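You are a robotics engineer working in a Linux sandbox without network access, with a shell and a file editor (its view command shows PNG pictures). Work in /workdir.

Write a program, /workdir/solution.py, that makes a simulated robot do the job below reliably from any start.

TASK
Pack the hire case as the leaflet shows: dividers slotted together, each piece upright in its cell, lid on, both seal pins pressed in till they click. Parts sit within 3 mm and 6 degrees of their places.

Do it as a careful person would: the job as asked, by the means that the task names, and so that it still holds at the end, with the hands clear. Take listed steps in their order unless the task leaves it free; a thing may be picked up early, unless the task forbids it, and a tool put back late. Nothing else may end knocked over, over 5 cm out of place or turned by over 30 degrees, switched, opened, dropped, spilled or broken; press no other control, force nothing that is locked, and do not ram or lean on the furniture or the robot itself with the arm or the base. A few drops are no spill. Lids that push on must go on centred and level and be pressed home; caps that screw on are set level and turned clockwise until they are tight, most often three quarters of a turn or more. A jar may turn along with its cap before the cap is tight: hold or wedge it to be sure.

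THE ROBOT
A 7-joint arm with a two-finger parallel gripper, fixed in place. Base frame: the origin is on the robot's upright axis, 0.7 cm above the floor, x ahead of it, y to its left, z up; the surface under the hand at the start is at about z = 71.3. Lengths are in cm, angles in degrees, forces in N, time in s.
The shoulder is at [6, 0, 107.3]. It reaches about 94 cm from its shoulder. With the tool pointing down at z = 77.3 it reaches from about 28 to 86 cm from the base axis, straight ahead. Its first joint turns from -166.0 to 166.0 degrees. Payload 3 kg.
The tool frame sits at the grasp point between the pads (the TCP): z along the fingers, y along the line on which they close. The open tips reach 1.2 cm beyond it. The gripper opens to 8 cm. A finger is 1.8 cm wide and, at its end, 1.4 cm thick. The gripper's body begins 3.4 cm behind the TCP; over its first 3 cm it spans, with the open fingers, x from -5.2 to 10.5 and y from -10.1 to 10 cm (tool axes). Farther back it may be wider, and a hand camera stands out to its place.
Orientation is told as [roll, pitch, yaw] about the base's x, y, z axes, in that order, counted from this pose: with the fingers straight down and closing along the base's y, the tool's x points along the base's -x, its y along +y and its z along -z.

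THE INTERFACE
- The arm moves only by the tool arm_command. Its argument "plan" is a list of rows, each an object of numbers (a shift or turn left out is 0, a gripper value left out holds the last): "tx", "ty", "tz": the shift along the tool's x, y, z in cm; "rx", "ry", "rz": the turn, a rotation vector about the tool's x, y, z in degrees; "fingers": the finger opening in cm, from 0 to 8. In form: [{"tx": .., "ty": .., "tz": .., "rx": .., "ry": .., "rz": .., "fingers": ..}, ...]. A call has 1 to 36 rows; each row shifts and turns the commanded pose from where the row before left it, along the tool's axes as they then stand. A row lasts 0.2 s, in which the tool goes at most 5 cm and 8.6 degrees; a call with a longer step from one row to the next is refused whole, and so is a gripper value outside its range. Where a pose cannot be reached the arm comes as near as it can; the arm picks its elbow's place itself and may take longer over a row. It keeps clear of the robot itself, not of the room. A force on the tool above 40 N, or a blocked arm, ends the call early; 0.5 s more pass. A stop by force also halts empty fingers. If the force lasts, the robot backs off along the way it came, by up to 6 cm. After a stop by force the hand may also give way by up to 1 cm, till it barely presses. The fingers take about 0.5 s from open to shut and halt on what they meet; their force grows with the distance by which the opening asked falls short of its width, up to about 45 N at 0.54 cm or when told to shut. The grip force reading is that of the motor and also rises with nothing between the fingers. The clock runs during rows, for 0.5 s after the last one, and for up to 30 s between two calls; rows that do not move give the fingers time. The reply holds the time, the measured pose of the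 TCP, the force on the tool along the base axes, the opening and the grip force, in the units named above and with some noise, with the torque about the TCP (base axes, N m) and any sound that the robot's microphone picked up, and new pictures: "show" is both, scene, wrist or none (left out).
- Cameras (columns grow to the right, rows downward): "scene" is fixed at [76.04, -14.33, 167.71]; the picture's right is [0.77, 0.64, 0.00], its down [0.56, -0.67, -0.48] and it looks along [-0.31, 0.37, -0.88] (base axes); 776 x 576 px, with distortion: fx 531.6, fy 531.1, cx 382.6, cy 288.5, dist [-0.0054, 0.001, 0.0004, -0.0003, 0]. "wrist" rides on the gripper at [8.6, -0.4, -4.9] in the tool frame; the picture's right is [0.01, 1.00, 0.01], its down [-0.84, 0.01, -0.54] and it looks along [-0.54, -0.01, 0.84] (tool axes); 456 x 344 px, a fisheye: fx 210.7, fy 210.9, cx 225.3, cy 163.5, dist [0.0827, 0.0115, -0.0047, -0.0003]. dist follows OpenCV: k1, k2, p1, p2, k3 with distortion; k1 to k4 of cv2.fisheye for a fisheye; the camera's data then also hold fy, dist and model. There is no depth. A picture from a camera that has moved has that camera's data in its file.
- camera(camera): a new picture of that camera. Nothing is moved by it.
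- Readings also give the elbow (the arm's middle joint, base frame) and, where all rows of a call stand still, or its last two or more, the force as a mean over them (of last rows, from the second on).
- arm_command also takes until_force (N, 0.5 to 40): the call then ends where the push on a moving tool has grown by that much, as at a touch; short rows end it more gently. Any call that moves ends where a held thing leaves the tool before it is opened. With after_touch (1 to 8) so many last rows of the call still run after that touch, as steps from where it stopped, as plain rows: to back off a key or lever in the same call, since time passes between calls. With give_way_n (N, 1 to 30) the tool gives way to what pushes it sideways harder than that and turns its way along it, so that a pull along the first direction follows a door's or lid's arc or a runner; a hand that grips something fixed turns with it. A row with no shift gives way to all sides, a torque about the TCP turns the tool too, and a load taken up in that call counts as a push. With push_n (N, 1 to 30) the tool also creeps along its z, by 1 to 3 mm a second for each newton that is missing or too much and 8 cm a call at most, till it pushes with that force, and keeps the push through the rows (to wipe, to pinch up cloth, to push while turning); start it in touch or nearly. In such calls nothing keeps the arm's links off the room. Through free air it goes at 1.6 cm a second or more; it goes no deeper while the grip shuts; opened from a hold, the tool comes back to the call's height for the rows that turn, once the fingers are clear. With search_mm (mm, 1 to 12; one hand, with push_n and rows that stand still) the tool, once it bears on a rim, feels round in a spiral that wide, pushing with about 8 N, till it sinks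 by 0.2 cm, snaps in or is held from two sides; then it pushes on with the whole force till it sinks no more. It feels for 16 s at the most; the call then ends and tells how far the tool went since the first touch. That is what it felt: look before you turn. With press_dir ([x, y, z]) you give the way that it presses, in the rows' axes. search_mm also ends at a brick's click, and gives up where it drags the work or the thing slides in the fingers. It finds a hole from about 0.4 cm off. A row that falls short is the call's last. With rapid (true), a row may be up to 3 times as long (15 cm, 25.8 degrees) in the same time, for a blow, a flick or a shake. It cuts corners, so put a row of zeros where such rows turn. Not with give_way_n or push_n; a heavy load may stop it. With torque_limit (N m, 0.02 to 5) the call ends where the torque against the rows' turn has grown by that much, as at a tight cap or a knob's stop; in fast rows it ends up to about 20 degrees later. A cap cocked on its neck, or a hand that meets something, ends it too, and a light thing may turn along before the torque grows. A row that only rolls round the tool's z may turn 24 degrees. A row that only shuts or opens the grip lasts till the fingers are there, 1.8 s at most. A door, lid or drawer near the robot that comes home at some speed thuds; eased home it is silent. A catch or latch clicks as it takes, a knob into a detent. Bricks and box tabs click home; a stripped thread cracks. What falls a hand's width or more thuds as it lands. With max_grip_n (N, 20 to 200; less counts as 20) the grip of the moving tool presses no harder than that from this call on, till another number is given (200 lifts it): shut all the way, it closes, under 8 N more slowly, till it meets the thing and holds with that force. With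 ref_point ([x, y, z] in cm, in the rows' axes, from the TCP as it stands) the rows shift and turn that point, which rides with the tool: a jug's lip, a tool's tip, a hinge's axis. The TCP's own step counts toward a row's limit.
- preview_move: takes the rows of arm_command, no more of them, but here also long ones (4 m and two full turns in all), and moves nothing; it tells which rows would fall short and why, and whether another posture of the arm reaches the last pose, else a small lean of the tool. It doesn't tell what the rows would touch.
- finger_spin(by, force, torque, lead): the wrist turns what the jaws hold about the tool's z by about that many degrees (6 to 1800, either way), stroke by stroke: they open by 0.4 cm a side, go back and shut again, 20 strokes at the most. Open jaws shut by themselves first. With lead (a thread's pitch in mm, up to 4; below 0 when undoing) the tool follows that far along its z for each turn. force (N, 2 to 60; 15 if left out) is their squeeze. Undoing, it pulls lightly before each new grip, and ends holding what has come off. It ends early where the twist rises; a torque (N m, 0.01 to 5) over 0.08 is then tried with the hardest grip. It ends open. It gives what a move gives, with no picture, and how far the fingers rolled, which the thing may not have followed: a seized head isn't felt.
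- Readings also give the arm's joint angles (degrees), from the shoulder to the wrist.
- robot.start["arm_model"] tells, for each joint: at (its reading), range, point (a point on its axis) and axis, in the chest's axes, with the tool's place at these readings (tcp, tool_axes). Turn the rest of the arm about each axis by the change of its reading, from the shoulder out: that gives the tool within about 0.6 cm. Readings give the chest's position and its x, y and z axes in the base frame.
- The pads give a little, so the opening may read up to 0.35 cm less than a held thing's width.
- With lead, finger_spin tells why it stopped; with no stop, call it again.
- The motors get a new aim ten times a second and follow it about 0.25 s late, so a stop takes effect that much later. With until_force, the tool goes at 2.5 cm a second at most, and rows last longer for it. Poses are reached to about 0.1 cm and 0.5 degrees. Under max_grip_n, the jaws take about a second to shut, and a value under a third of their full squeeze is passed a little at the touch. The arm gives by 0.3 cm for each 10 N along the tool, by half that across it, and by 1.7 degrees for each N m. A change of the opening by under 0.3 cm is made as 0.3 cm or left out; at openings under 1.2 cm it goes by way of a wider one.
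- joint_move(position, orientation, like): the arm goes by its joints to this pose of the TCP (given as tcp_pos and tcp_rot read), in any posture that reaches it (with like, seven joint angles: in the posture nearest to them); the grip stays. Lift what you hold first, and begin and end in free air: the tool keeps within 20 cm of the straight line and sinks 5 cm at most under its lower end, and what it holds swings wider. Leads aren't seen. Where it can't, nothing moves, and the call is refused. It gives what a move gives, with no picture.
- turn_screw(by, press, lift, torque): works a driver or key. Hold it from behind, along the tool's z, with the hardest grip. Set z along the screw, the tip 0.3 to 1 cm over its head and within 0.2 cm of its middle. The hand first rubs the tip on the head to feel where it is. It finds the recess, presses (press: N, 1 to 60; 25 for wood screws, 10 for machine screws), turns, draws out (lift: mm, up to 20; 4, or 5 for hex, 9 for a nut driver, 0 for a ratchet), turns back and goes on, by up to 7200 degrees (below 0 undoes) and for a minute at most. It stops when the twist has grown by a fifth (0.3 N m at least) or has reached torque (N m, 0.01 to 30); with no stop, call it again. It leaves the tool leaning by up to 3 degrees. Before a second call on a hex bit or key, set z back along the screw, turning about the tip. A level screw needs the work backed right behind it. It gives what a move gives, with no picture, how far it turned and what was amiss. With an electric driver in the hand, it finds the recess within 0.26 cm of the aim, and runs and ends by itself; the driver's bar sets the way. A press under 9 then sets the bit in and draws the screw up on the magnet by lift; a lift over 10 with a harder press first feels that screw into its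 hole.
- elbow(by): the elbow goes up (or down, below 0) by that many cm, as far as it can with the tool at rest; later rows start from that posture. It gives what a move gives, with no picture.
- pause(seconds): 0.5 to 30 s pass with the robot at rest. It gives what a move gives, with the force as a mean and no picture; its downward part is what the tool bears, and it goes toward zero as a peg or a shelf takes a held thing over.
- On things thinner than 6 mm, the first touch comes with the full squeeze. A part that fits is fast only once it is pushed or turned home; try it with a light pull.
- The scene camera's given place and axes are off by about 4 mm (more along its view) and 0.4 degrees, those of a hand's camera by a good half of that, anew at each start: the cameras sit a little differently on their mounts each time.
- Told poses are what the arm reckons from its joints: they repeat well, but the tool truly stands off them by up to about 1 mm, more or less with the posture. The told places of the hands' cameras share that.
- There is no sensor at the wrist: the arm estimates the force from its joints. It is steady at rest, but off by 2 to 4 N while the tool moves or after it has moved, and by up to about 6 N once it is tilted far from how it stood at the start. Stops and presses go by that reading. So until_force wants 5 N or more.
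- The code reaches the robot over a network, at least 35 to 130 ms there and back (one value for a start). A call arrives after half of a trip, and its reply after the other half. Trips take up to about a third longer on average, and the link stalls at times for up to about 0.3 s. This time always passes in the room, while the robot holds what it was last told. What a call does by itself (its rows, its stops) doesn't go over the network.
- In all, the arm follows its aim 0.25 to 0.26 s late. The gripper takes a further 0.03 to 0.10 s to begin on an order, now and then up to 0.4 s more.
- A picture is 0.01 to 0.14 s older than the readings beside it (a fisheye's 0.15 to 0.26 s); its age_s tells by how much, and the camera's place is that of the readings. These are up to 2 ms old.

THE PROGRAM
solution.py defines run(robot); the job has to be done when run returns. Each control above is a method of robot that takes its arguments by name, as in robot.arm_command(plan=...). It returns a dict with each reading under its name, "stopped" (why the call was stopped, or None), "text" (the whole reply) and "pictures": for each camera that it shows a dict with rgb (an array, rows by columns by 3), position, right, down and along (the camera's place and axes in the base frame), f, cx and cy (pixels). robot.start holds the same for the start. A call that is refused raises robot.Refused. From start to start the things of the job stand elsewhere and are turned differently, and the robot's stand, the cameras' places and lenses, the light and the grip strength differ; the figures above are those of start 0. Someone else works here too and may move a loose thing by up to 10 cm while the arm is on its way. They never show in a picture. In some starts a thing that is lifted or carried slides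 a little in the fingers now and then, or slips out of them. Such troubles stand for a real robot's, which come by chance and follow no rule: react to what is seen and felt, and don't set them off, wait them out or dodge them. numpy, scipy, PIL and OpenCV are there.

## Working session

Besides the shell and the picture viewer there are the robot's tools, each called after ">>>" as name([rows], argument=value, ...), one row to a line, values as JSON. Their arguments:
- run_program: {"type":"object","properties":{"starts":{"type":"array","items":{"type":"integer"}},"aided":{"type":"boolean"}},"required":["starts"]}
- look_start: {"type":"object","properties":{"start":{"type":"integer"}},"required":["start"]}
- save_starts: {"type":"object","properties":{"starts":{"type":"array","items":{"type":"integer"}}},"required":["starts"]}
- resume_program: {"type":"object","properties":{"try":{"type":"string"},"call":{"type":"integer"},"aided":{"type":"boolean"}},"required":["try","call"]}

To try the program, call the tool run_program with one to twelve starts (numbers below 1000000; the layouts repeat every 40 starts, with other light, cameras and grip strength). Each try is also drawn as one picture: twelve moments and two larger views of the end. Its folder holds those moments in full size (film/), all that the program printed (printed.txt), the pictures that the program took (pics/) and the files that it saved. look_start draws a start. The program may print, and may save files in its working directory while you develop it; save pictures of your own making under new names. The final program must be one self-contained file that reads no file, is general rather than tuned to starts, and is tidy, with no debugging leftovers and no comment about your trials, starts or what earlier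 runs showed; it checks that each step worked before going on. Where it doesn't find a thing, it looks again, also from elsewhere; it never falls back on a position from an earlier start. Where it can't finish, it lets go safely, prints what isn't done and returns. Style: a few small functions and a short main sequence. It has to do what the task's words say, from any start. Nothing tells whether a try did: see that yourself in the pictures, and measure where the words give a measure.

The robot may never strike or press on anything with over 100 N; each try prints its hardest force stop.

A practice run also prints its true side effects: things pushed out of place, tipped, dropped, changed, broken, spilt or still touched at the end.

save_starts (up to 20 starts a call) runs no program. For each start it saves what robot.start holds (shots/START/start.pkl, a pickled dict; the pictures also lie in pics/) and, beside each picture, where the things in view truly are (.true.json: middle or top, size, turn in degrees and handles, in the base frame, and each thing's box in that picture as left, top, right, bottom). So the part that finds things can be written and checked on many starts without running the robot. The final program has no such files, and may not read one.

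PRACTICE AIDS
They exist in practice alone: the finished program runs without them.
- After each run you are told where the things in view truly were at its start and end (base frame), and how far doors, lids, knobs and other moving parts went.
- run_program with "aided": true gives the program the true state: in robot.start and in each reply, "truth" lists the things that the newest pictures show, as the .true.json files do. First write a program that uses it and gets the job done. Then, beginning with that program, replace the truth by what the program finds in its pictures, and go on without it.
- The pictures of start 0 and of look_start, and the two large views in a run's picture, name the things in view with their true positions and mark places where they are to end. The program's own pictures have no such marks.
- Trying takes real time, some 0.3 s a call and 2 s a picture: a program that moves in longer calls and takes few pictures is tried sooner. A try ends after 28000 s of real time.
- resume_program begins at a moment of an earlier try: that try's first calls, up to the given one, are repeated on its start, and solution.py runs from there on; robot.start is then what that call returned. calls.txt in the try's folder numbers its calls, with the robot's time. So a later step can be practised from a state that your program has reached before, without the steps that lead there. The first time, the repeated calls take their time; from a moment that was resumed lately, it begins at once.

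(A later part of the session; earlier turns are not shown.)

```bash
cd /workdir && ls && ls src dev && wc -l src/*.py && cat src/a_base.py src/a_fit.py
```

```text
__pycache__
dev
pics
runs
shots
sol.py
solution.py
src
src_v016
start0
dev:
_res.py
cn.py
ev_cups.py
f.sh
fake.py
g.sh
h.sh
harness.py
inj.py
inj_cups.py
inj_div.py
lib0.py
lying.pkl
lying2.pkl
mk.sh
pics.py
res.py
s0.py
slips.py
sub.py
sum.py
t.py
tc.py
td.py
tl.py
top.py
tp.py
ts.py
ts2.py
tv.py
vis0.py
x1.py
x2.py
x3.py
x4.py
x5.py
x_common.py

src:
a_base.py
a_fit.py
b_case.py
c_cups.py
d_parts.py
e_bench.py
f_case.py
g_dividers.py
h_cups.py
i_lid.py
j_pins.py
z_main.py
  383 src/a_base.py
  142 src/a_fit.py
  118 src/b_case.py
  175 src/c_cups.py
  215 src/d_parts.py
  298 src/e_bench.py
   48 src/f_case.py
  268 src/g_dividers.py
  164 src/h_cups.py
   59 src/i_lid.py
  123 src/j_pins.py
   45 src/z_main.py
 2038 total
"""Packs the hire case: dividers, twelve pieces, the lid and both seal pins.

Lengths are in cm and angles in degrees. The parts' sizes are nominal ones; they are
multiplied by a scale that is measured on the case.
"""
from contextlib import suppress
from dataclasses import dataclass, field, replace
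from itertools import chain, islice, product

import cv2
import numpy as np
from scipy import ndimage
from scipy.optimize import least_squares
from scipy.spatial.transform import Rotation

X, Y, Z = np.eye(3)

# The robot.
DOWN = np.diag([-1.0, 1.0, -1.0])
SHOULDER = np.array([6.0, 0.0, 107.3])
WRIST_BEHIND, WRIST_ASIDE, WRIST_REACH = 20.7, 8.8, (21.5, 71.5)
YAW_RANGE = (-95.0, 185.0)      # in which the hand turns easily, against the arm's heading
TIP, FINGER_WIDTH, FINGER_THICKNESS = 1.2, 1.8, 1.4
ROUGH_WORK_HEIGHT = 72.0

# The parts. The case's frame lies on the mat under its middle, with x along the case.
MAT_SIZE, MAT_THICKNESS = np.array([84.8, 33.6]), 0.6
CELL, WALL, FLOOR = 6.0, 0.3, 0.4
RIM = np.array([12.15, 9.15, 4.4])
LEDGE = np.array([12.75, 9.75, 3.2])
LUG = np.array([15.8, 1.5, 3.2])
HOLE_X, HOLE_RADIUS = 14.65, 0.4


class Trouble(Exception):
    """A step didn't work out."""


class NoRoom(Trouble):
    """The hand can't get to a thing as it is."""


# ---------------------------------------------------------------- geometry

def unit(v):
    return v / np.maximum(np.linalg.norm(v, axis=-1, keepdims=True), 1e-9)


def norm(v):
    return np.linalg.norm(v, axis=-1)


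def flat(v):
    return v * [1.0, 1.0, 0.0]


def turn(vector):
    """The matrix of a rotation vector."""
    return cv2.Rodrigues(np.radians(np.asarray(vector, float)))[0]


def turn_vector(matrix):
    return Rotation.from_matrix(matrix).as_rotvec(degrees=True)


def swing(a, b):
    """The shortest rotation vector that takes direction a to direction b."""
    axis = np.cross(a, b)
    return unit(axis) * np.degrees(np.arctan2(norm(axis), a @ b))


def heading(v):
    return np.degrees(np.arctan2(v[1], v[0]))


def towards(yaw):
    return turn(yaw * Z)[:, 0]


def wrap(angle, period=360.0):
    return (angle + period / 2) % period - period / 2


@dataclass
class Pose:
    """A place and axes; pose @ pose composes, pose(points) maps points out of the frame."""
    p: np.ndarray
    R: np.ndarray = field(default_factory=lambda: np.eye(3))

    def __call__(self, points):
        return self.p + np.asarray(points) @ self.R.T

    def __matmul__(self, other):
        return Pose(self(other.p), self.R @ other.R)

    def local(self, points):
        return (points - self.p) @ self.R

    def inverse(self):
        return Pose(-self.p @ self.R, self.R.T)

    def shifted(self, by):
        return Pose(self.p + by, self.R)

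    def nudged(self, step):
        """Shifted by step[:3] and turned by step[3:6], in its own axes."""
        return self @ Pose(np.asarray(step[:3], float), turn(step[3:6]))

    def step_to(self, other):
        """The step by which this pose is nudged to the other."""
        return np.r_[self.local(other.p), turn_vector(self.R.T @ other.R)]

    @property
    def yaw(self):
        return heading(self.R[:, 0])


def grid(xs, ys, z=0.0):
    """Points on a level plane, as rows (y) by columns (x) by 3."""
    x, y = np.meshgrid(xs, ys)
    return np.stack([x, y, np.full(x.shape, z)], -1)


# ---------------------------------------------------------------- pictures

def sample(image, pixels):
    """The image's values at pixels of any shape, interpolated."""
    spots = pixels.reshape(-1, 2).astype(np.float32)
    padded = np.pad(spots, ((0, -len(spots) % 512 or 512), (0, 0))).reshape(-1, 512, 2)
    values = cv2.remap(image, padded, None, cv2.INTER_LINEAR, borderMode=cv2.BORDER_REPLICATE)
    values = values.reshape((-1,) + image.shape[2:])[:len(spots)]
    return values.reshape(pixels.shape[:-1] + image.shape[2:])


class View:
    """A picture with its camera. Colours are logarithms, so that light only adds to them."""

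    def __init__(self, picture, mount=None, tool=None, opening=None):
        self.data, self.tool = picture, tool
        self.mount = np.zeros(6) if mount is None else mount
        axes = np.array([picture["right"], picture["down"], picture["along"]]).T
        self.told = Pose(np.array(picture["position"]), Rotation.from_matrix(axes).as_matrix())
        self.colour = cv2.GaussianBlur(np.log(picture["rgb"].astype(np.float32) + 12), (0, 0), 0.6)
        self.clear = self._clear_pixels(opening)
        self.usual = np.median(self.colour[self.clear > 0], 0)

    @property
    def camera(self):
        return self.told.nudged(self.mount)

    def project(self, points):
        x, y, z = np.moveaxis(self.camera.local(points), -1, 0)
        data, k = self.data, self.data["dist"]
        r = np.hypot(x, y) + 1e-9
        if data["model"] == "fisheye":
            t = np.minimum(np.arctan2(r, z), 1.5)
            gain = t * np.polyval([k[3], k[2], k[1], k[0], 1], t * t) / r
        else:
            t = np.minimum(r / np.maximum(z, 1e-3), 1.5)
            gain = t * np.polyval([k[4], k[1], k[0], 1], t * t) / r
        return np.stack([data["f"] * gain * x + data["cx"], data["fy"] * gain * y + data["cy"]], -1)

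    def shows(self, pixels):
        return sample(self.clear, pixels) > 0.99

    def blot(self, mask, points):
        """Zeroes the mask where the convex hull of the points appears."""
        hull = cv2.convexHull(np.round(self.project(points)).astype(np.int32))
        cv2.fillConvexPoly(mask, hull, 0)

    def _clear_pixels(self, opening):
        """1 where the picture shows the room: not its border, its black corners or the hand."""
        dark = cv2.blur(self.data["rgb"].max(2), (5, 5)) < 12
        patches = ndimage.label(dark)[0]
        corners = patches[[0, 0, -1, -1], [0, -1, 0, -1]]
        mask = np.float32(~(dark & np.isin(patches, corners)))
        if self.tool is not None:
            for solid in hand_solids(opening):
                self.blot(mask, self.tool(solid))
        return cv2.erode(mask, np.ones((9, 9)), borderValue=0)


def box_corners(xs, ys, zs):
    return np.array(list(product(xs, ys, zs)), float)


def hand_solids(opening):
    """Convex pieces of the fingers and of the palm, in the tool's frame."""
    solids = [box_corners((-2.4, 2.4), (y, y + 2), (-3.4, -7)) for y in range(-10, 10, 2)]
    for side in (-1, 1):
        inner = opening / 2 - 0.1
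        tip = box_corners((-1, 1), side * (inner + np.array([0, 1.7])), (TIP, -0.9))
        root = box_corners((-1.2, 1.2), side * (inner + np.array([0, 2.9])), (-2.4, -3.8))
        solids += [tip, np.vstack([tip[1::2], root])]
    return solids


# ---------------------------------------------------------------- the arm

def hand(yaw, pitch=0.0):
    """The tool's axes with the camera facing yaw; pitch raises the camera's side."""
    return turn(yaw * Z) @ turn(pitch * Y) @ DOWN


def outward(point):
    return heading(point - SHOULDER)


def polar(pose):
    """A tool pose as heading, radius, height, the hand's own yaw and its lean."""
    azimuth = outward(pose.p)
    axes = turn(-azimuth * Z) @ pose.R
    lean = swing(-Z, axes[:, 2])
    middle = np.mean(YAW_RANGE)
    yaw = wrap(heading(-(turn(-lean) @ axes)[:, 0]) - middle) + middle
    return np.array([azimuth, norm(flat(pose.p - SHOULDER)), pose.p[2], yaw, *lean[:2]])


def from_polar(values):
    azimuth, radius, height, yaw, *lean = values
    return Pose(flat(SHOULDER) + radius * towards(azimuth) + height * Z,
                turn(azimuth * Z) @ turn([*lean, 0]) @ hand(yaw))


def stretch(pose):
    """The distance from the shoulder to the wrist."""
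    along = pose.R[:, 2]
    behind = pose.p - WRIST_BEHIND * along - SHOULDER
    return norm(behind - WRIST_ASIDE * unit(behind - (behind @ along) * along))


def strain(pose):
    """How awkward a pose is for the arm: 0 in the middle of its ranges, infinite beyond them."""
    yaw, length = polar(pose)[3], stretch(pose)
    if not WRIST_REACH[0] < length < WRIST_REACH[1]:
        return np.inf
    return max(YAW_RANGE[0] - yaw, yaw - YAW_RANGE[1], 0) / 10 + abs(yaw - np.mean(YAW_RANGE)) / 400


def within_reach(pose):
    """The pose, moved towards or away from the robot as far as the arm's length asks."""
    out = towards(outward(pose.p))
    for _ in range(60):
        excess = stretch(pose) - np.clip(stretch(pose), *WRIST_REACH)
        if abs(excess) < 0.01:
            break
        pose = pose.shifted(-excess * out)
    return pose


def straight(start, end, step):
    """Poses along a straight line, one for each row."""
    spin = turn_vector(start.R.T @ end.R)
    count = int(max(norm(end.p - start.p) / step, norm(spin) / min(8.0, 8 * step))) + 1
    return [Pose(start.p + t * (end.p - start.p), start.R @ turn(t * spin))
            for t in np.arange(1, count + 1) / count]


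def sweep(start, end):
    """Poses on an arc round the robot, on which the last joint stays in its range."""
    a, b = polar(start), polar(end)
    change = b - a
    way = norm([np.radians(change[0]) * max(a[1], b[1]), change[1], change[2]])
    spin = abs(change[0] + change[3]) + norm(change[4:])
    count = int(max(way / 4.4, spin / 7.8)) + 1
    knots = [within_reach(from_polar(a + change * i / count)) for i in range(1, count)]
    return [pose for p, q in zip([start] + knots, knots + [end]) for pose in straight(p, q, 4.9)]


def rows_through(poses):
    names = ("tx", "ty", "tz", "rx", "ry", "rz")
    return [dict(zip(names, a.step_to(b).tolist())) for a, b in zip(poses, poses[1:])]


def squeeze(width):
    """The opening to ask for in order to hold a thing of this width."""
    return max(0.4 * width - 0.1, 0.03)


class Arm:
    """Moves the tool by absolute poses and keeps the latest readings."""

    def __init__(self, robot):
        self.robot = robot
        self.mount = np.zeros(6)        # correction of the hand camera's told pose
        self._read(robot.start)
        self.aim = self.pose
        self.eye = self.pose.local(np.array(robot.start["pictures"]["wrist"]["position"]))

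    def _read(self, reply):
        self.reply, self.opening, self.force = reply, reply["width"], np.array(reply["ft_force"])
        turned = Rotation.from_euler("xyz", reply["tcp_rot"], degrees=True).as_matrix()
        self.pose = Pose(np.array(reply["tcp_pos"], float), turned @ DOWN)

    def _command(self, name, **arguments):
        try:
            self._read(getattr(self.robot, name)(**arguments))
        except self.robot.Refused as refusal:
            raise Trouble(str(refusal)) from refusal

    def view(self):
        return View(self.reply["pictures"]["wrist"], self.mount, self.pose, self.opening)

    def follow(self, poses, fingers=None, show="none", until_force=None):
        """Runs through the poses. Returns False where a touch, as asked for, ended that early."""
        guard = {"until_force": until_force} if until_force else {}
        for first in range(0, len(poses), 36):
            start, part = self.aim, poses[first:first + 36]
            rows = rows_through([start] + part)
            if fingers is not None:
                rows[0]["fingers"] = float(np.clip(fingers, 0, 8))
            self._command("arm_command", plan=rows, show="none" if poses[first + 36:] else show, **guard)
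            self.aim = part[-1]
            if "as much as was asked" in (self.reply["stopped"] or ""):
                way = unit(self.aim.p - start.p)
                nearest = min([start] + part, key=lambda pose: norm(pose.step_to(self.pose)))
                self.aim = nearest.shifted((self.pose.p - nearest.p) @ way * way)
                return False
            self._check_stop()
        return True

    def trim(self):
        """Draws the reckoned aim towards the measured pose; for an arm at rest in free air."""
        error = self.aim.step_to(self.pose)
        self.aim = self.aim.nudged(error if norm(error[:3]) > 0.3 or norm(error[3:]) > 1 else 0.3 * error)

    def grip(self, *openings):
        """Moves the fingers through the openings, one for each row."""
        rows = [{"fingers": float(min(opening, 8))} for opening in openings + openings[-1:] * 2]
        self._command("arm_command", plan=rows)
        self._check_stop()

    def close_on(self, width):
        """Comes up to a thing of this width before squeezing it, so that the pads don't strike it."""
        near = width + 0.05
        squeezes = np.arange(near, max(squeeze(width) + 0.3, near - 1), -0.32)
        self.grip(*np.arange(near, self.opening - 0.3, 0.6)[::-1], near, *squeezes, squeeze(width))

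    def _check_stop(self):
        if self.reply["stopped"] or "out of reach" in self.reply["text"]:
            self.aim = self.pose
            raise Trouble(self.reply["stopped"] or "a pose is out of reach")

    def feel(self, pose, force=7, step=0.5):
        """Goes slowly towards the pose. Returns whether it got there without meeting anything."""
        return self.follow(straight(self.aim, pose, step), until_force=force)

    def shift(self, by, step=0.7):
        self.follow(straight(self.aim, self.aim.shifted(by), step))

    def sink(self, depth, force=6, step=0.2):
        """Goes down until it meets something, by the depth at most. Returns whether it did."""
        return not self.feel(self.aim.shifted(-depth * Z), force, step)

    def is_wound_up(self):
        return abs(self.reply["joint angles"][2]) > 80

    def unwind(self, pose):
        """Goes to the pose with the elbow over the arm's line again; the hand needs room for that."""
        angles = Rotation.from_matrix(pose.R @ DOWN).as_euler("xyz", degrees=True)
        self._command("joint_move", position=pose.p.tolist(), orientation=angles.tolist(),
                      like=[float(outward(pose.p)), 0, 0, 110, 0, 70, 0])
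        self.aim = self.pose

    def route(self, pose, height):
        """Poses that lead up to the height, across and down to the pose."""
        if norm(flat(pose.p - self.aim.p)) < 1.5 and norm(turn_vector(self.aim.R.T @ pose.R)) < 5:
            return straight(self.aim, pose, 2.5)
        up = within_reach(self.aim.shifted(max(height - self.aim.p[2], 0) * Z))
        over = within_reach(pose.shifted(max(height - pose.p[2], 0) * Z))
        return straight(self.aim, up, 2.5) + sweep(up, over) + straight(over, pose, 2.0)

    def can_follow(self, poses):
        knots = poses[::-(len(poses) // 36 + 1)][::-1]
        return "would fall short" not in self.robot.preview_move(plan=rows_through([self.aim] + knots))

    def vantages(self, target, distance, yaw, slant):
        """Poses whose camera looks down on the target, those nearest to the yaw and slant first."""
        for extra, aside, ahead in product((0, 8, -8, 16, -16, 24, 32, 40), (0, 30, -30), (28, 38, 18)):
            facing = outward(target) + yaw + aside
            ray = turn(facing * Z) @ turn(-(slant + extra) * Y) @ -Z
            axes = hand(facing, ahead - slant - extra)
            yield Pose(target - distance * ray - axes @ self.eye, axes)


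# ---------------------------------------------------------------- fitting models to pictures
# An edge is a pair of close points, directed so that the thing lies to its left.

GREEN = np.array([-0.4, 1.0, -0.6], np.float32)
RED = np.array([1.0, -1.0, 0.0], np.float32)
BLUE = np.array([-0.5, -0.5, 1.0], np.float32)
ORANGE = np.array([1.0, -0.5, -0.5], np.float32)
LIGHT = np.full(3, 1 / 3, np.float32)
TAN = LIGHT / 2 + ORANGE


def more(colour):
    """The contrast of a thing that has more of this colour than what is beside it."""
    return lambda steps, zoom: steps @ colour


def differs(steps, zoom):
    """The contrast of a thing of any colour."""
    return norm(steps) / np.sqrt(3)


def stripe(colour, width):
    """The contrast of a narrow face whose middle runs along the edge."""
    def contrast(steps, zoom):
        rise, half = steps @ colour, round(2 * np.clip(width * zoom, 2, 8))
        return np.sqrt(np.roll(rise, half, 1).clip(0) * np.roll(-rise, -half, 1).clip(0))
    return contrast


def edges_along(corners, spacing):
    """Edges at even distances along a chain of points."""
    corners = np.asarray(corners, float)
    way = np.r_[0, np.cumsum(norm(np.diff(corners, axis=0)))]
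    count = max(round(way[-1] / spacing), 1)
    at = (np.arange(count)[:, None] + [0.5, 0.52]) * way[-1] / count
    return np.stack([np.interp(at, way, column) for column in corners.T], -1)


def ring(radius, z=0.0, count=36):
    angles = np.linspace(0, 2 * np.pi, count + 1)
    return np.c_[radius * np.cos(angles), radius * np.sin(angles), np.full(count + 1, z)]


def rectangle(x, y, z):
    return np.array([[x, -y, z], [x, y, z], [-x, y, z], [-x, -y, z], [x, -y, z]])


def both_ends(edges):
    return np.vstack([edges, edges * [-1, -1, 1]])


def silhouette(view, pose, solids, spacing):
    """The edges round the picture of a thing that is made of convex solids."""
    hulls = [solid[cv2.convexHull(np.float32(view.project(pose(solid))), None, True, False)[:, 0]]
             for solid in solids]
    parts = [unhidden(view, pose, edges_along(np.vstack([hull, hull[:1]]), spacing),
                      [pose(other) for other in hulls if other is not hull]) for hull in hulls]
    return np.vstack(parts)


def unhidden(view, pose, edges, solids):
    """Those of a thing's edges that the solids don't cover."""
    mask = np.ones_like(view.clear)
    for solid in solids:
        view.blot(mask, solid)
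    return edges[sample(mask, view.project(pose(edges[:, 0]))) > 0.99]


def edge_pixels(view, edges):
    """Where edges appear, and their normals towards the thing."""
    ends = view.project(edges)
    along = unit(ends[..., 1, :] - ends[..., 0, :])
    return ends[..., 0, :], along[..., ::-1] * [1, -1]


def find_edges(view, edges, contrast, span):
    """The best step in colour within span pixels of each edge: pixels, normals and strengths."""
    pixels, normals = edge_pixels(view, edges)
    offsets = np.arange(-span - 5, span + 5.1, 0.25)
    line = pixels[:, None] + offsets[:, None] * normals[:, None]
    aside = normals[:, None, ::-1] * [1, -1]
    colours = np.mean([sample(view.colour, line + k * aside) for k in (-1, 0, 1)], 0)
    zoom = view.data["f"] * np.sum(1 / norm(edges[:, 0] - view.told.p)) / max(len(edges), 1)
    steps = contrast(ndimage.gaussian_filter1d(colours[:, 6:] - colours[:, :-6], 1.0, axis=1), zoom)
    before, here, after, offsets = steps[:, 16:-18], steps[:, 17:-17], steps[:, 18:-16], offsets[20:-20]
    peaks = np.where((here >= before) & (here > after), np.maximum(here, 0), 0)
    best = np.arange(len(edges)), np.argmax(np.sqrt(peaks) / (1 + (offsets / span) ** 2), 1)
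    bend = np.minimum(before - 2 * here + after, -1e-9)
    found = offsets[best[1]] + np.clip((before - after) / bend, -1, 1)[best] / 8
    return pixels + found[:, None] * normals, normals, peaks[best]


@dataclass
class Fit:
    pose: Pose
    growth: float       # the thing's size against the model's
    support: float      # the share of the edges in view that are where the model has them


def refine(views, pose, model, doubt, spans=(5, 3, 2)):
    """Moves a model until its edges meet those in the pictures.

    model(view, pose) lists (edges, contrast). doubt tells how unsure the start is: three shifts
    and three turns in the thing's axes, then, if wanted, its growth and the hand camera's mount.
    """
    doubt = np.pad(np.array(doubt, float), (0, 13 - len(doubt)))
    spread = np.diag(doubt)[:, doubt > 0]
    mount, first_mount = views[0].mount, views[0].mount.copy()

    def apply(free):
        values = spread @ free
        mount[:] = first_mount + values[7:]
        return pose.nudged(values), 1 + values[6]

    def misses(free):
        placed, growth = apply(free)
        return np.concatenate([np.sum((view.project(placed(points * growth)) - pixels) * normals, 1)
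                               for view, points, pixels, normals in matches])

    def cost(free):
        miss = misses(free) / (0.25 * span)
        return np.r_[np.sign(miss) * np.sqrt(np.log1p(miss ** 2)), free]

    free = np.zeros(spread.shape[1])
    for span in spans:
        (placed, growth), matches, in_view = apply(free), [], 0
        for view in views:
            parts, slack = [], np.clip(20 / norm(view.camera.p - placed.p), 1, 2)
            for edges, contrast in model(view, placed):
                edges = edges[view.shows(view.project(placed(edges[:, 0] * growth)))]
                pixels, normals, strength = find_edges(view, placed(edges * growth), contrast, slack * span)
                parts.append([values[strength > 0.03] for values in (edges[:, 0], pixels, normals / slack)])
                in_view += len(edges)
            matches.append((view, *map(np.vstack, zip(*parts))))
        free = least_squares(cost, free, method="lm", ftol=1e-3).x
    return Fit(*apply(free), np.sum(np.abs(misses(free)) < 0.9) / max(in_view, 12))


def best_fit(views, guesses, model, doubt, spans):
    return max((refine(views, guess, model, doubt, spans) for guess in guesses), key=lambda fit: fit.support)
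```

```bash
cd /workdir && cat src/e_bench.py src/h_cups.py
```

```text
# ---------------------------------------------------------------- keeping clear of things

TRAVEL_HEIGHT = 15.0
DETOUR = 20.0       # the cost of a grasp that only serves to move a thing to where it can be taken
STORE = np.array([-27.6, -9.9, 0.0])      # the middle of the dividers' clips, which are part of the mat
HOLDERS = np.array([[-3.38, -12.1, 0.0], [3.38, -12.1, 0.0]])       # and so are two tubes for the pins


@dataclass
class Grasp:
    frame: Pose         # the thing's pose
    grip: Pose          # the tool's pose in that frame
    width: float
    slack: float        # by how much the fingers open wider
    cost: float = 0.0
    thing: object = None

    @property
    def pose(self):
        return self.frame @ self.grip

    @property
    def opening(self):
        return self.width + self.slack


def hand_boxes(opening):
    """The hand as boxes in the tool's frame, by their ranges in x, y and z; the fingers' come first."""
    inner = opening / 2
    finger = [(0.9, FINGER_THICKNESS, (-0.5, TIP)), (1.0, 1.8, (-1.2, -0.5)), (1.1, 2.3, (-2, -1.2)), (1.1, 2.7, (-3.7, -2))]
    boxes = [[(-half, half), sorted([side * inner, side * (inner + thick)]), zs]
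             for half, thick, zs in finger for side in (-1, 1)]
    return np.array(boxes + [[(-2.2, 2.2), (-10.1, 10.1), (-5, -3.6)], [(-3.2, 3.2), (-10.1, 10.1), (-11, -5)],
                             [(-5.3, 11.4), (-2.5, 2.5), (-11, -5.1)], [(-5.5, 5.5), (-5.5, 5.5), (-28, -11)]])


def wrist_gap(pose, cloud, ground):
    """How far the wrist and the forearm's end beside it stay off the points and the ground."""
    along = pose.R[:, 2]
    axle = unit(np.cross(towards(outward(pose.p)) - 0.3 * Z, along))
    wrist = pose.p - WRIST_BEHIND * along - WRIST_ASIDE * np.cross(along, axle)
    return min(norm(cloud - centre).min(initial=centre[2] - ground) - 6 for centre in (wrist, wrist + 11 * axle))


def gaps(pose, opening, cloud, ground):
    """How far each finger and the hand's body, which is given extra room, stay off the points and the ground."""
    boxes = hand_boxes(opening)
    points = pose.local(cloud[norm(cloud - pose([0, 0, -8])) < 23])
    out = np.abs(points[:, None] - boxes.mean(2)) - np.ptp(boxes, axis=2) / 2
    lowest = pose.p[2] + np.sum(np.min(boxes * pose.R[2, :, None], 2), 1)
    free = np.minimum(np.min(norm(out.clip(0)) + out.max(2).clip(None, 0), 0, initial=9.0), 4 * (lowest - ground))
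    return np.array([free[:8:2].min(), free[1:8:2].min(), min(free[8:].min() - 0.3, wrist_gap(pose, cloud, ground))])


def block_cloud(x, y, z, rows=1.25):
    """Points on the sides and the top of a block that stands round the origin."""
    xs, ys = (np.linspace(-half, half, int(half / 0.3) + 2) for half in (x, y))
    top = grid(xs, ys, z)
    border = np.vstack([top[0], top[-1], top[:, 0], top[:, -1]])
    return np.vstack([top[::2, ::2].reshape(-1, 3)] + [border - drop * Z for drop in np.arange(0, z, rows)])


def cup_cloud(cup, scale):
    height = cup.kind.height
    rings = [ring(CUP_RADIUS, z, 24) for z in np.linspace(0.5, height, 5)] + [ring(1.0, height, 6)]
    return cup.pose(scale * np.vstack(rings))


class Bench:
    """What is known of the things on the table, and the moves that keep clear of them."""

    def __init__(self, robot):
        self.arm = Arm(robot)
        self.scale = 1.0
        self.mat = self.case = self.leaflet = self.lid = None
        self.dividers, self.cups, self.pins = [], [], []        # the loose ones
        self.packed = set()                     # the kinds and cells of the cups in the case
        self.held = None                        # the grasp of what is in the hand
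        self.tried = []                         # the places and tool poses chosen since the last part was packed
        self.last_trouble = "a part isn't seen in its place"

    @property
    def store(self):
        return self.mat @ Pose(self.scale * STORE)

    def obstacles(self, but=None):
        scale = self.scale
        parts = [self.store(scale * (block_cloud(0.5, 5.8, CLIP_HEIGHT) + x * X)) for x in (CLIP_X, -CLIP_X)]
        parts += [self.mat(scale * (block_cloud(*HOLDER) + foot)) for foot in HOLDERS]
        parts += [pin(solid) for pin in self.pins for solid in pin_solids(scale)]
        if self.case:
            parts += [self.case(scale * block_cloud(*size)) for size in (RIM, LEDGE, LUG)]
        if self.lid:
            parts += [self.lid(scale * block_cloud(*size)) for size in (LID, HANDLE, (*LUG[:2], TAB_THICKNESS))]
        if self.leaflet:
            width, height = LEAFLET_SIZE
            parts += [self.leaflet(grid(np.arange(-1.5, width + 2) - width / 2, np.arange(height), 0.3).reshape(-1, 3))]
        parts += [d.pose(scale * block_cloud(d.length / 2, WALL / 2, DIVIDER_HEIGHT, 0.32 if d.fallen else 1.25))
                  for d in self.dividers if d is not but]
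        cups = self.cups + [Cup(kind, self.at(x, y, FLOOR)) for kind, x, y in self.packed]
        return np.vstack(parts + [cup_cloud(cup, scale) for cup in cups if cup is not but])

    def ground(self, point, margin=0.0):
        return on_ground(point, self.mat, self.scale, margin)

    def at(self, x, y, z=0.0, yaw=0.0):
        """A pose that is given in the case's frame and in nominal lengths."""
        return self.case.nudged([*self.scale * np.array([x, y, z]), 0, 0, yaw])

    def route(self, pose):
        """The lowest way to the pose on which the hand stays clear."""
        cloud = self.obstacles()
        cloud = cloud[cloud[:, 2] > self.mat.p[2] + TRAVEL_HEIGHT - 6]
        for height in self.mat.p[2] + TRAVEL_HEIGHT + np.array([0, 5, 10, 16]):
            poses = self.arm.route(pose, height)
            if all(gaps(step, 8, cloud, 0).min() > 1 for step in poses if step.p[2] > height - 0.1):
                break
        return poses

    def go(self, pose, fingers=None):
        self.arm.follow(self.route(pose), fingers)

    def look_from(self, pose, fingers=None):
        self.arm.follow(self.route(pose) + [pose] * 2, fingers, show="wrist")
        self.arm.trim()
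        return self.arm.view()

    def look_at(self, target, distance, yaw=0, slant=4):
        """A view of the target, with the fingers out of the way; the yaw counts from the arm's heading."""
        cloud, fingers = self.obstacles(), None if self.held else 8
        if self.arm.is_wound_up() and not self.held:
            in_the_open = from_polar([outward(self.mat.p), 42, self.mat.p[2] + 35, 0, 0, 0])
            with suppress(Trouble):
                self.arm.follow(self.arm.route(in_the_open, self.mat.p[2] + 22))
            self.arm.unwind(in_the_open)
            print("  unwound", self.arm.reply["joint angles"])  #D
        for pose in self.arm.vantages(target, distance, yaw, slant):
            if strain(pose) < 1.2 and gaps(pose, 8, cloud, self.mat.p[2] + 7).min() > 2:
                return self.look_from(pose, fingers)
        return self.look_from(within_reach(Pose(target + 28 * Z, hand(outward(target)))), fingers)

    def look_along(self, frame, distance, slant=4, period=360):
        """A view of a frame's origin with the camera facing along its x or, with a period of 180, against it."""
        middle = np.mean(YAW_RANGE)
        return self.look_at(frame.p, distance, wrap(frame.yaw - outward(frame.p) - middle, period) + middle, slant)

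    def free_spots(self, cloud):
        """Level frames on the mat with room round them, turned every way, and how unhandy each is."""
        for spot in self.mat(self.scale * grid(np.arange(-28, 37, 4), np.arange(-11, 12, 3.6))).reshape(-1, 3):
            room = norm(flat(cloud - spot)).min()
            for yaw in range(0, 360 * (room > 4), 30):
                yield Pose(spot, turn(yaw * Z)), 10 / room + abs(norm(flat(spot - SHOULDER)) - 48) / 15

    def choose(self, grasps, room, least=0.05, but=None):
        """The cheapest grasp in reach with the least gap round the hand; less than room counts against it."""
        def effort(grasp):
            pose = grasp.pose
            earlier = [old for place, old in self.tried if norm(place - grasp.frame.p) < 1]
            repeats = sum(norm(pose.p - old.p) + 3 * np.abs(pose.R - old.R).max() < 1 for old in earlier)
            return grasp.cost + strain(pose) + 6 * len(earlier) + repeats

        cloud, rated = self.obstacles(but), []
        for cost, grasp in sorted(((effort(grasp), grasp) for grasp in grasps), key=lambda pair: pair[0]):
            if cost == np.inf or len(rated) >= 12 and cost > rated[11][0]:
                break
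            free = gaps(grasp.pose, grasp.opening, cloud, self.ground(grasp.pose.p)[2])
            if free[:2].min() > least and free[2] > 0.05:
                cost += 3 * np.sum(np.maximum(1 - free / room, 0) ** 2)
                rated = sorted(rated + [(cost, grasp)], key=lambda pair: pair[0])
        for _, grasp in rated[:12]:
            if self.arm.can_follow(self.route(grasp.pose)):
                self.tried.append((grasp.frame.p, grasp.pose))
                return grasp
        raise NoRoom("the hand has no room")

    def above(self, pose, height=TRAVEL_HEIGHT):
        return within_reach(pose.shifted((self.mat.p[2] + height - pose.p[2]) * Z))

    def lower(self, pose):
        """Feels its way down to the pose, making up for the arm's lag on the last stretch."""
        arm = self.arm
        if not arm.feel(pose.shifted(2 * Z)):
            return False
        return arm.feel(pose.shifted(0.7 * flat(arm.aim.p - arm.pose.p)), step=0.3)

    def reach(self, pose):
        if not self.lower(pose) and self.arm.pose.p[2] > pose.p[2] + 0.35:
            raise Trouble("something is in the hand's way")

    def skim(self, depth):
        """Goes deeper, but stays just clear of what the fingertips meet."""
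        if depth > 0 and self.arm.sink(depth):
            self.arm.shift(0.17 * Z)

    def take(self, grasp):
        """Goes down on a thing from above and closes on it."""
        arm = self.arm
        self.reach(grasp.pose)
        self.held = grasp
        arm.close_on(grasp.width)
        if not self.holding() or arm.opening > 1.1 * grasp.width + 0.15:
            raise Trouble("the fingers missed")
        error = grasp.pose.inverse() @ arm.pose
        kept = Pose(error.p * [1, 0, 1], turn(turn_vector(error.R) * Y))    # the pads square up the rest
        self.held = replace(grasp, grip=grasp.grip @ kept)

    def draw_in(self, size):
        """Brings a thing that was taken at the mat's edge in over the mat, as far as there is room, and rights it."""
        frame, cloud = self.held.frame, self.obstacles()
        if not -1.8 < past_mat(frame.p, self.mat, self.scale) < 4.5:
            return
        axes = turn(swing(frame.R[:, 2], Z) * (lean(frame) < 45)) @ frame.R
        steps = [step for step in grid(*[np.arange(-6, 7)] * 2, MAT_THICKNESS).reshape(-1, 3)
                 if all(norm(flat(cloud - frame.p - share * step)).min() > size + 0.4 for share in (0.4, 0.7, 1))]
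        costs = [max(past_mat(frame.p + step, self.mat, self.scale) + 2.2, 0) + norm(step) / 5 for step in steps]
        with suppress(NoRoom):
            self.held = self.choose([replace(self.held, frame=Pose(frame.p + step, axes), cost=cost)
                                     for step, cost in zip(steps, costs)], 1.0)
            print("  drawn in", self.case.R.T @ (self.held.frame.p - frame.p))  #D
            self.arm.feel(self.arm.aim.shifted(0.9 * Z))
            self.arm.feel(self.held.pose.shifted(0.3 * Z))

    def lift(self):
        """Raises what was taken, but lets go of it where it is caught on something."""
        if not self.arm.feel(within_reach(self.arm.aim.shifted(3 * Z)), 8):
            self.release(self.held.slack)
            raise Trouble("a part is caught")

    def holding(self):
        return self.arm.opening > squeeze(self.held.width) + 0.1 and "left the tool" not in self.arm.reply["text"]

    def load(self):
        """The pose of the thing in the hand."""
        return self.arm.pose @ self.held.grip.inverse()

    def set_down(self, place, gap=0.4, force=6):
        """Lowers the thing in the hand until it rests. Returns how far over its place that is."""
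        if self.lower((place @ self.held.grip).shifted(gap * Z)):
            self.arm.sink(gap + 0.8, force, 0.15)
        print("  down", place.local(self.load().p), turn_vector(place.R.T @ self.load().R), self.arm.opening)  #D
        return self.load().p[2] - place.p[2]

    def release(self, slack=1.2):
        width, self.held = max(self.held.width, self.arm.opening), None
        self.arm.grip(width + min(slack, 0.4), width + slack)
        self.arm.shift(3 * Z)

    def let_go(self):
        """Puts what is still in the hand down at its grasp's frame, and raises the hand."""
        if self.held and self.holding() and norm(self.arm.pose.p - self.held.pose.p) > 0.5:
            self.go(self.above(self.held.pose, 12))
            self.set_down(self.held.frame, 1.2)
        if self.held:
            self.release(self.held.slack)
        self.go(self.above(self.arm.aim, max(TRAVEL_HEIGHT, self.arm.aim.p[2] - self.mat.p[2])))

    def put_aside(self, then):
        """Sets the thing in the hand down on a free spot with room for the next grasp, whose frame tells its attitude."""
        def hindrance(pose):
            return min(strain(pose), 3) + 10 * (gaps(pose, held.opening, cloud, self.mat.p[2])[2] < 0.1)

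        held, cloud = replace(self.held, slack=1.6), self.obstacles()
        places = [(spot @ then.frame, cost) for spot, cost in self.free_spots(cloud)]
        place = self.choose([replace(then, frame=at, cost=cost + hindrance(at @ held.grip)) for at, cost in places], 2).frame
        self.tried.pop()
        turns = {by: Pose(place.p, turn(by * Z) @ place.R) for by in range(-180, 180, 15)}
        self.held = self.choose([replace(held, frame=at, cost=abs(by) / 30) for by, at in turns.items()], 0.1, -1)
        print("  aside", self.case.local(self.held.frame.p), polar(self.held.pose).round())  #D
        self.lift()
        self.let_go()
        return place

    def press(self, spot, proud, force):
        """Presses a thing that stands proud down to the spot with shut fingers. Returns what is left, and any sound."""
        arm = self.arm
        home = min((spot @ Pose(TIP * Z, hand(yaw)) for yaw in (0, 180)), key=strain)
        self.go(home.shifted((proud + 4) * Z), fingers=0)
        self.lower(home.shifted((proud + 0.6) * Z))
        arm.sink(proud + 2, force, 0.15)
        left, sound = arm.pose.p[2] - home.p[2], str(arm.reply.get("heard"))
        print("  pressed", home.local(arm.pose.p), sound)  #D
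        arm.shift(4 * Z)
        return left, sound

    def track_case(self, views):
        """Updates the case's pose; where the views don't show it at its place, looks for it from higher up."""
        model = case_model(self.scale)
        fit = refine(views, self.case, model, (0.3, 0.3, 0, 0, 0, 1), (5, 3, 2))
        if norm(fit.pose.p - self.case.p) > 0.12 or fit.support < 0.6: print("  track", self.case.local(fit.pose.p), round(fit.pose.yaw - self.case.yaw, 2), round(fit.support, 2))  #D
        if fit.support < 0.55:
            views = [self.look_at(self.case.p, 36), self.look_at(self.case.p, 28, 90)]
            fit = best_fit(views, [self.case, spot_case(views, self.case)], model, (1, 1, 0, 0, 0, 3), (8, 5, 3, 2))
            print("  track again", self.case.local(fit.pose.p), round(fit.pose.yaw - self.case.yaw, 2), round(fit.support, 2))  #D
        if fit.support < 0.4:
            raise Trouble("the case isn't to be seen")
        self.case = fit.pose


# ---------------------------------------------------------------- step 3: the pieces

CUP_PLACES = ([(VOTIVE, x, 0) for x in (-9, -3, 3, 9)] + [(SHOT, x, y) for y in (6, -6) for x in (-3, 3)]
              + [(POT, x, y) for y in (6, -6) for x in (-9, 9)])
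TABLE_SPOTS = ((-30, -15), (-8, -17), (14, -17), (36, -17), (36, 6), (16, 8), (-8, 8))


def examine_cup(bench, hint):
    """The cup that close views make of a doubtful one, or None. A lying one is looked at from both ends as well."""
    kind, scale, middle = hint.kind, bench.scale, bench.ground(hint.pose([0, 0, 3]))
    views = [bench.look_at(middle + 2 * Z, 21, yaw, 25) for yaw in (-60, 45, 150)]
    lain = islice(cup_hints(views, middle + grid(*[np.arange(-3, 3, 0.3)] * 2), kind, LYING, scale), 1)
    cups = [fit_standing(views, kind, Pose(middle), bench.mat, scale)] + [fit_lying(views, kind, c.pose, scale) for c in lain]
    print("  examined", kind.name, bench.case.local(middle)[:2], round(lean(hint.pose)), round(hint.support, 2), [(round(lean(c.pose)), round(wrap(heading(c.pose.R[:, 2]) - bench.case.yaw)), round(float(c.support), 2)) for c in cups])  #D
    cup = max(cups, key=lambda cup: cup.support)
    if lean(cup.pose) > 45 and cup.support > 0.36:
        ends = [Pose(cup.pose([0, 0, 3]), turn((heading(cup.pose.R[:, 2]) + yaw) * Z)) for yaw in (0, 180)]
        cup = fit_lying(views + [bench.look_along(end, 21, 42) for end in ends], kind, cup.pose, scale)
        print("  ends", bench.case.local(cup.pose.p), round(lean(cup.pose)), round(wrap(heading(cup.pose.R[:, 2]) - bench.case.yaw)), round(float(cup.support), 2))  #D
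    return cup if cup.support > (0.42 if lean(cup.pose) > 45 else 0.32) else None


def survey_cups(bench):
    """Finds the loose cups: the plain ones first and, while some of a kind are missing, doubtful and lying ones."""
    scale = bench.scale
    views = [bench.look_at(bench.at(x, y).p, 27) for x, y in TABLE_SPOTS]
    spots = bench.case(grid(np.arange(-40, 54, 0.45), np.arange(-29, 26, 0.45), -0.2))
    standing, bench.cups = find_cups(views, spots, bench.mat, scale), []
    for kind in KINDS:
        missing = 4 - sum(packed is kind for packed, _, _ in bench.packed)
        hints = chain([cup for cup in standing if cup.kind is kind], islice(cup_hints(views, spots, kind, LYING, scale), 12))
        while missing and (cup := next(hints, None)):
            loose = outside(*bench.case.local(cup.pose([0, 0, 3]))[:2], scale * RIM) > 1
            if loose and all(apart(cup.pose, other.pose) > 3.8 for other in bench.cups):
                plain = cup.support > 0.4 and lean(cup.pose) < 45
                if plain or (cup := examine_cup(bench, cup)):
                    bench.cups.append(cup)
                    missing -= 1
    print("cups", [(c.kind.name[:2], *bench.case.local(c.pose.p)[:2].round(1).tolist(), round(lean(c.pose)), round(float(c.support), 2)) for c in bench.cups])  #D


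def survey_table(bench):
    survey_cups(bench)
    survey_pins(bench, 2)


def side_grip(x, z, yaw, pitch):
    """The tool's pose in the frame of a round thing on its side; at yaw 0 the pitch leans the hand towards +z."""
    return Pose(np.array([x, 0, z]), lying(X, 0).R.T @ hand(yaw, pitch))


def standing_grasps(cup, scale):
    """Grasps of the part that stands out of the case. A leaning hand reaches farther, most with its pads' tips."""
    lowest = scale * (RIM[2] - FLOOR) + 0.25
    for pitch, short in [(pitch, 0) for pitch in (0, 15, -15, 28, -28, 40)] + [(44, 0.4), (48, 0.8)]:
        height = lowest + TIP * np.cos(np.radians(pitch)) + FINGER_WIDTH / 2 * np.sin(np.radians(abs(pitch)))
        for yaw, slack in product(range(0, 360, 15), (2.6, 1.0)):
            grip = Pose((height - short / 2) * Z + short * towards(yaw), hand(yaw, pitch))
            yield Grasp(cup.pose, grip, 2 * scale * CUP_RADIUS, slack, abs(pitch) / 12 + 3 * short, cup)


def lying_grasps(cup, scale, in_the_open):
    """Grasps of a lying cup. A hand that leans far over its mouth can stand it up; any other can only move it."""
    righting = [(0, 52, 6), (180, -30, 6.5), (180, -20, 7.5)] * int(in_the_open)
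    moving = [(yaw, pitch, DETOUR + abs(pitch) / 20) for yaw, pitch in product((0, 180), (0, 20, -15, 40, 55))]
    for (yaw, pitch, cost), slack in product(righting + moving, (2.6, 1.0)):
        grip = side_grip(0.2, scale * cup.kind.height - 1.8, yaw, pitch)
        yield Grasp(cup.pose, grip, 2 * scale * (CUP_RADIUS - 0.1), slack, cost, cup)


def cup_grasps(bench, cup):
    """Which end of a lying cup is its foot is sure only where nothing hides that end."""
    if lean(cup.pose) < 45:
        return standing_grasps(cup, bench.scale)
    cloud = bench.obstacles(but=cup)
    return lying_grasps(cup, bench.scale, norm(cloud - cup.pose([0, 0, -1.5]) - 2 * Z).min() > 2)


def choose_cup(bench, kind):
    """The handiest grasp of a cup of this kind or, where there is no room for any, of the nearest other cup."""
    if not any(cup.kind is kind for cup in bench.cups):
        survey_table(bench)
    wanted = [cup for cup in bench.cups if cup.kind is kind]
    if not wanted:
        raise Trouble(f"no {kind.name} is to be seen")
    with suppress(NoRoom):
        return bench.choose([grasp for cup in wanted for grasp in cup_grasps(bench, cup)], 1.2)
    others = {cup: min(apart(cup.pose, one.pose) for one in wanted) for cup in bench.cups if cup not in wanted}
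    return bench.choose([replace(grasp, cost=grasp.cost + distance / 2) for cup, distance in others.items() if distance < 16
                         for grasp in cup_grasps(bench, cup)], 1.2)


def pick_cup(bench, grasp):
    """Closes on a cup after a look whether it is still there."""
    kind = grasp.thing.kind
    view = bench.look_from(bench.above(grasp.pose, 13), fingers=grasp.opening)
    level = (0, 0.3, 0.3) if lean(grasp.frame) > 45 else (0.3, 0.3)
    fit = refine([view], grasp.frame, cup_model(kind, bench.scale), level, (5, 3, 2))
    print(kind.name, bench.case.local(grasp.frame.p), round(lean(grasp.frame)), "grasp", polar(grasp.pose)[[1, 3, 4, 5]].round(), grasp.slack, "relook", (fit.pose.p - grasp.frame.p)[:2], round(fit.support, 2))  #D
    if fit.support < 0.35 or norm(fit.pose.p - grasp.frame.p) > 0.6:
        raise Trouble(f"the {kind.name} has moved")
    bench.take(replace(grasp, frame=fit.pose))
    bench.cups.remove(grasp.thing)
    bench.draw_in(CUP_RADIUS if lean(grasp.frame) < 45 else kind.height)


def take_cup(bench, kind):
    """Gets a cup of this kind into the hand, first standing it up or clearing the way where that is needed."""
    for _ in range(6):
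        grasp = choose_cup(bench, kind)
        pick_cup(bench, grasp)
        if grasp.thing.kind is kind and lean(grasp.frame) < 45:
            return bench.lift()
        attitude = LYING[0] if grasp.cost >= DETOUR else STANDING[0]
        bench.put_aside(next(cup_grasps(bench, replace(grasp.thing, pose=attitude))))
        bench.cups = []
    raise Trouble(f"no {kind.name} can be made to stand ready")


def diagonal(bench, grasp, foot):
    """The grasp, moved to a cup in a cell and turned so that the fingers come between its neighbours."""
    across = heading(grasp.grip.R[:, 1]) - bench.case.yaw
    frames = [Pose(foot + 0.5 * Z, turn((yaw - across) * Z)) for yaw in (45, 135, 225, 315)]
    best = bench.choose([replace(grasp, frame=frame, slack=1.2) for frame in frames], 1.0, -0.4)
    return replace(best, frame=Pose(foot, best.frame.R))


def bring_cup(bench, kind, x, y):
    take_cup(bench, kind)
    put = diagonal(bench, bench.held, bench.at(x, y, FLOOR).p)
    bench.go(bench.above(put.pose, 13))
    if bench.set_down(put.frame) > 2:
        raise Trouble(f"the {kind.name} doesn't go into its cell")
    bench.release()


def cup_is_in(bench, kind, x, y):
    """Looks into a cell and centres the cup that stands there."""
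    for tolerance in (0.17, 0.17, 0.2, 0.23, 0.28):
        view = bench.look_at(bench.at(x, y, kind.height).p, 14, polar(bench.arm.aim)[3], 0)
        bench.track_case([view])
        cell = bench.at(x, y, FLOOR)
        guesses = [cell] + [cell.shifted(0.45 * towards(yaw)) for yaw in range(0, 360, 60)]
        fit = best_fit([view], guesses, mouth_model(kind, bench.scale), (0.3, 0.3), (4, 3, 2))
        print("  seen", cell.local(fit.pose.p)[:2], round(fit.support, 2))  #D
        if fit.support < 0.58:
            return False
        bench.packed.add((kind, x, y))
        if norm(fit.pose.p - cell.p) < tolerance:
            return True
        grasp = diagonal(bench, next(cup_grasps(bench, Cup(kind, fit.pose))), fit.pose.p)
        bench.go(grasp.pose.shifted(4 * Z), fingers=grasp.opening)
        bench.take(grasp)
        bench.set_down(Pose(cell.p, grasp.frame.R))
        bench.release()
    raise Trouble(f"the {kind.name} doesn't stay in the middle of its cell")


def pack_cups(bench):
    survey_cups(bench)
    for place in CUP_PLACES:
        persist(bench, bring_cup, cup_is_in, *place)
```

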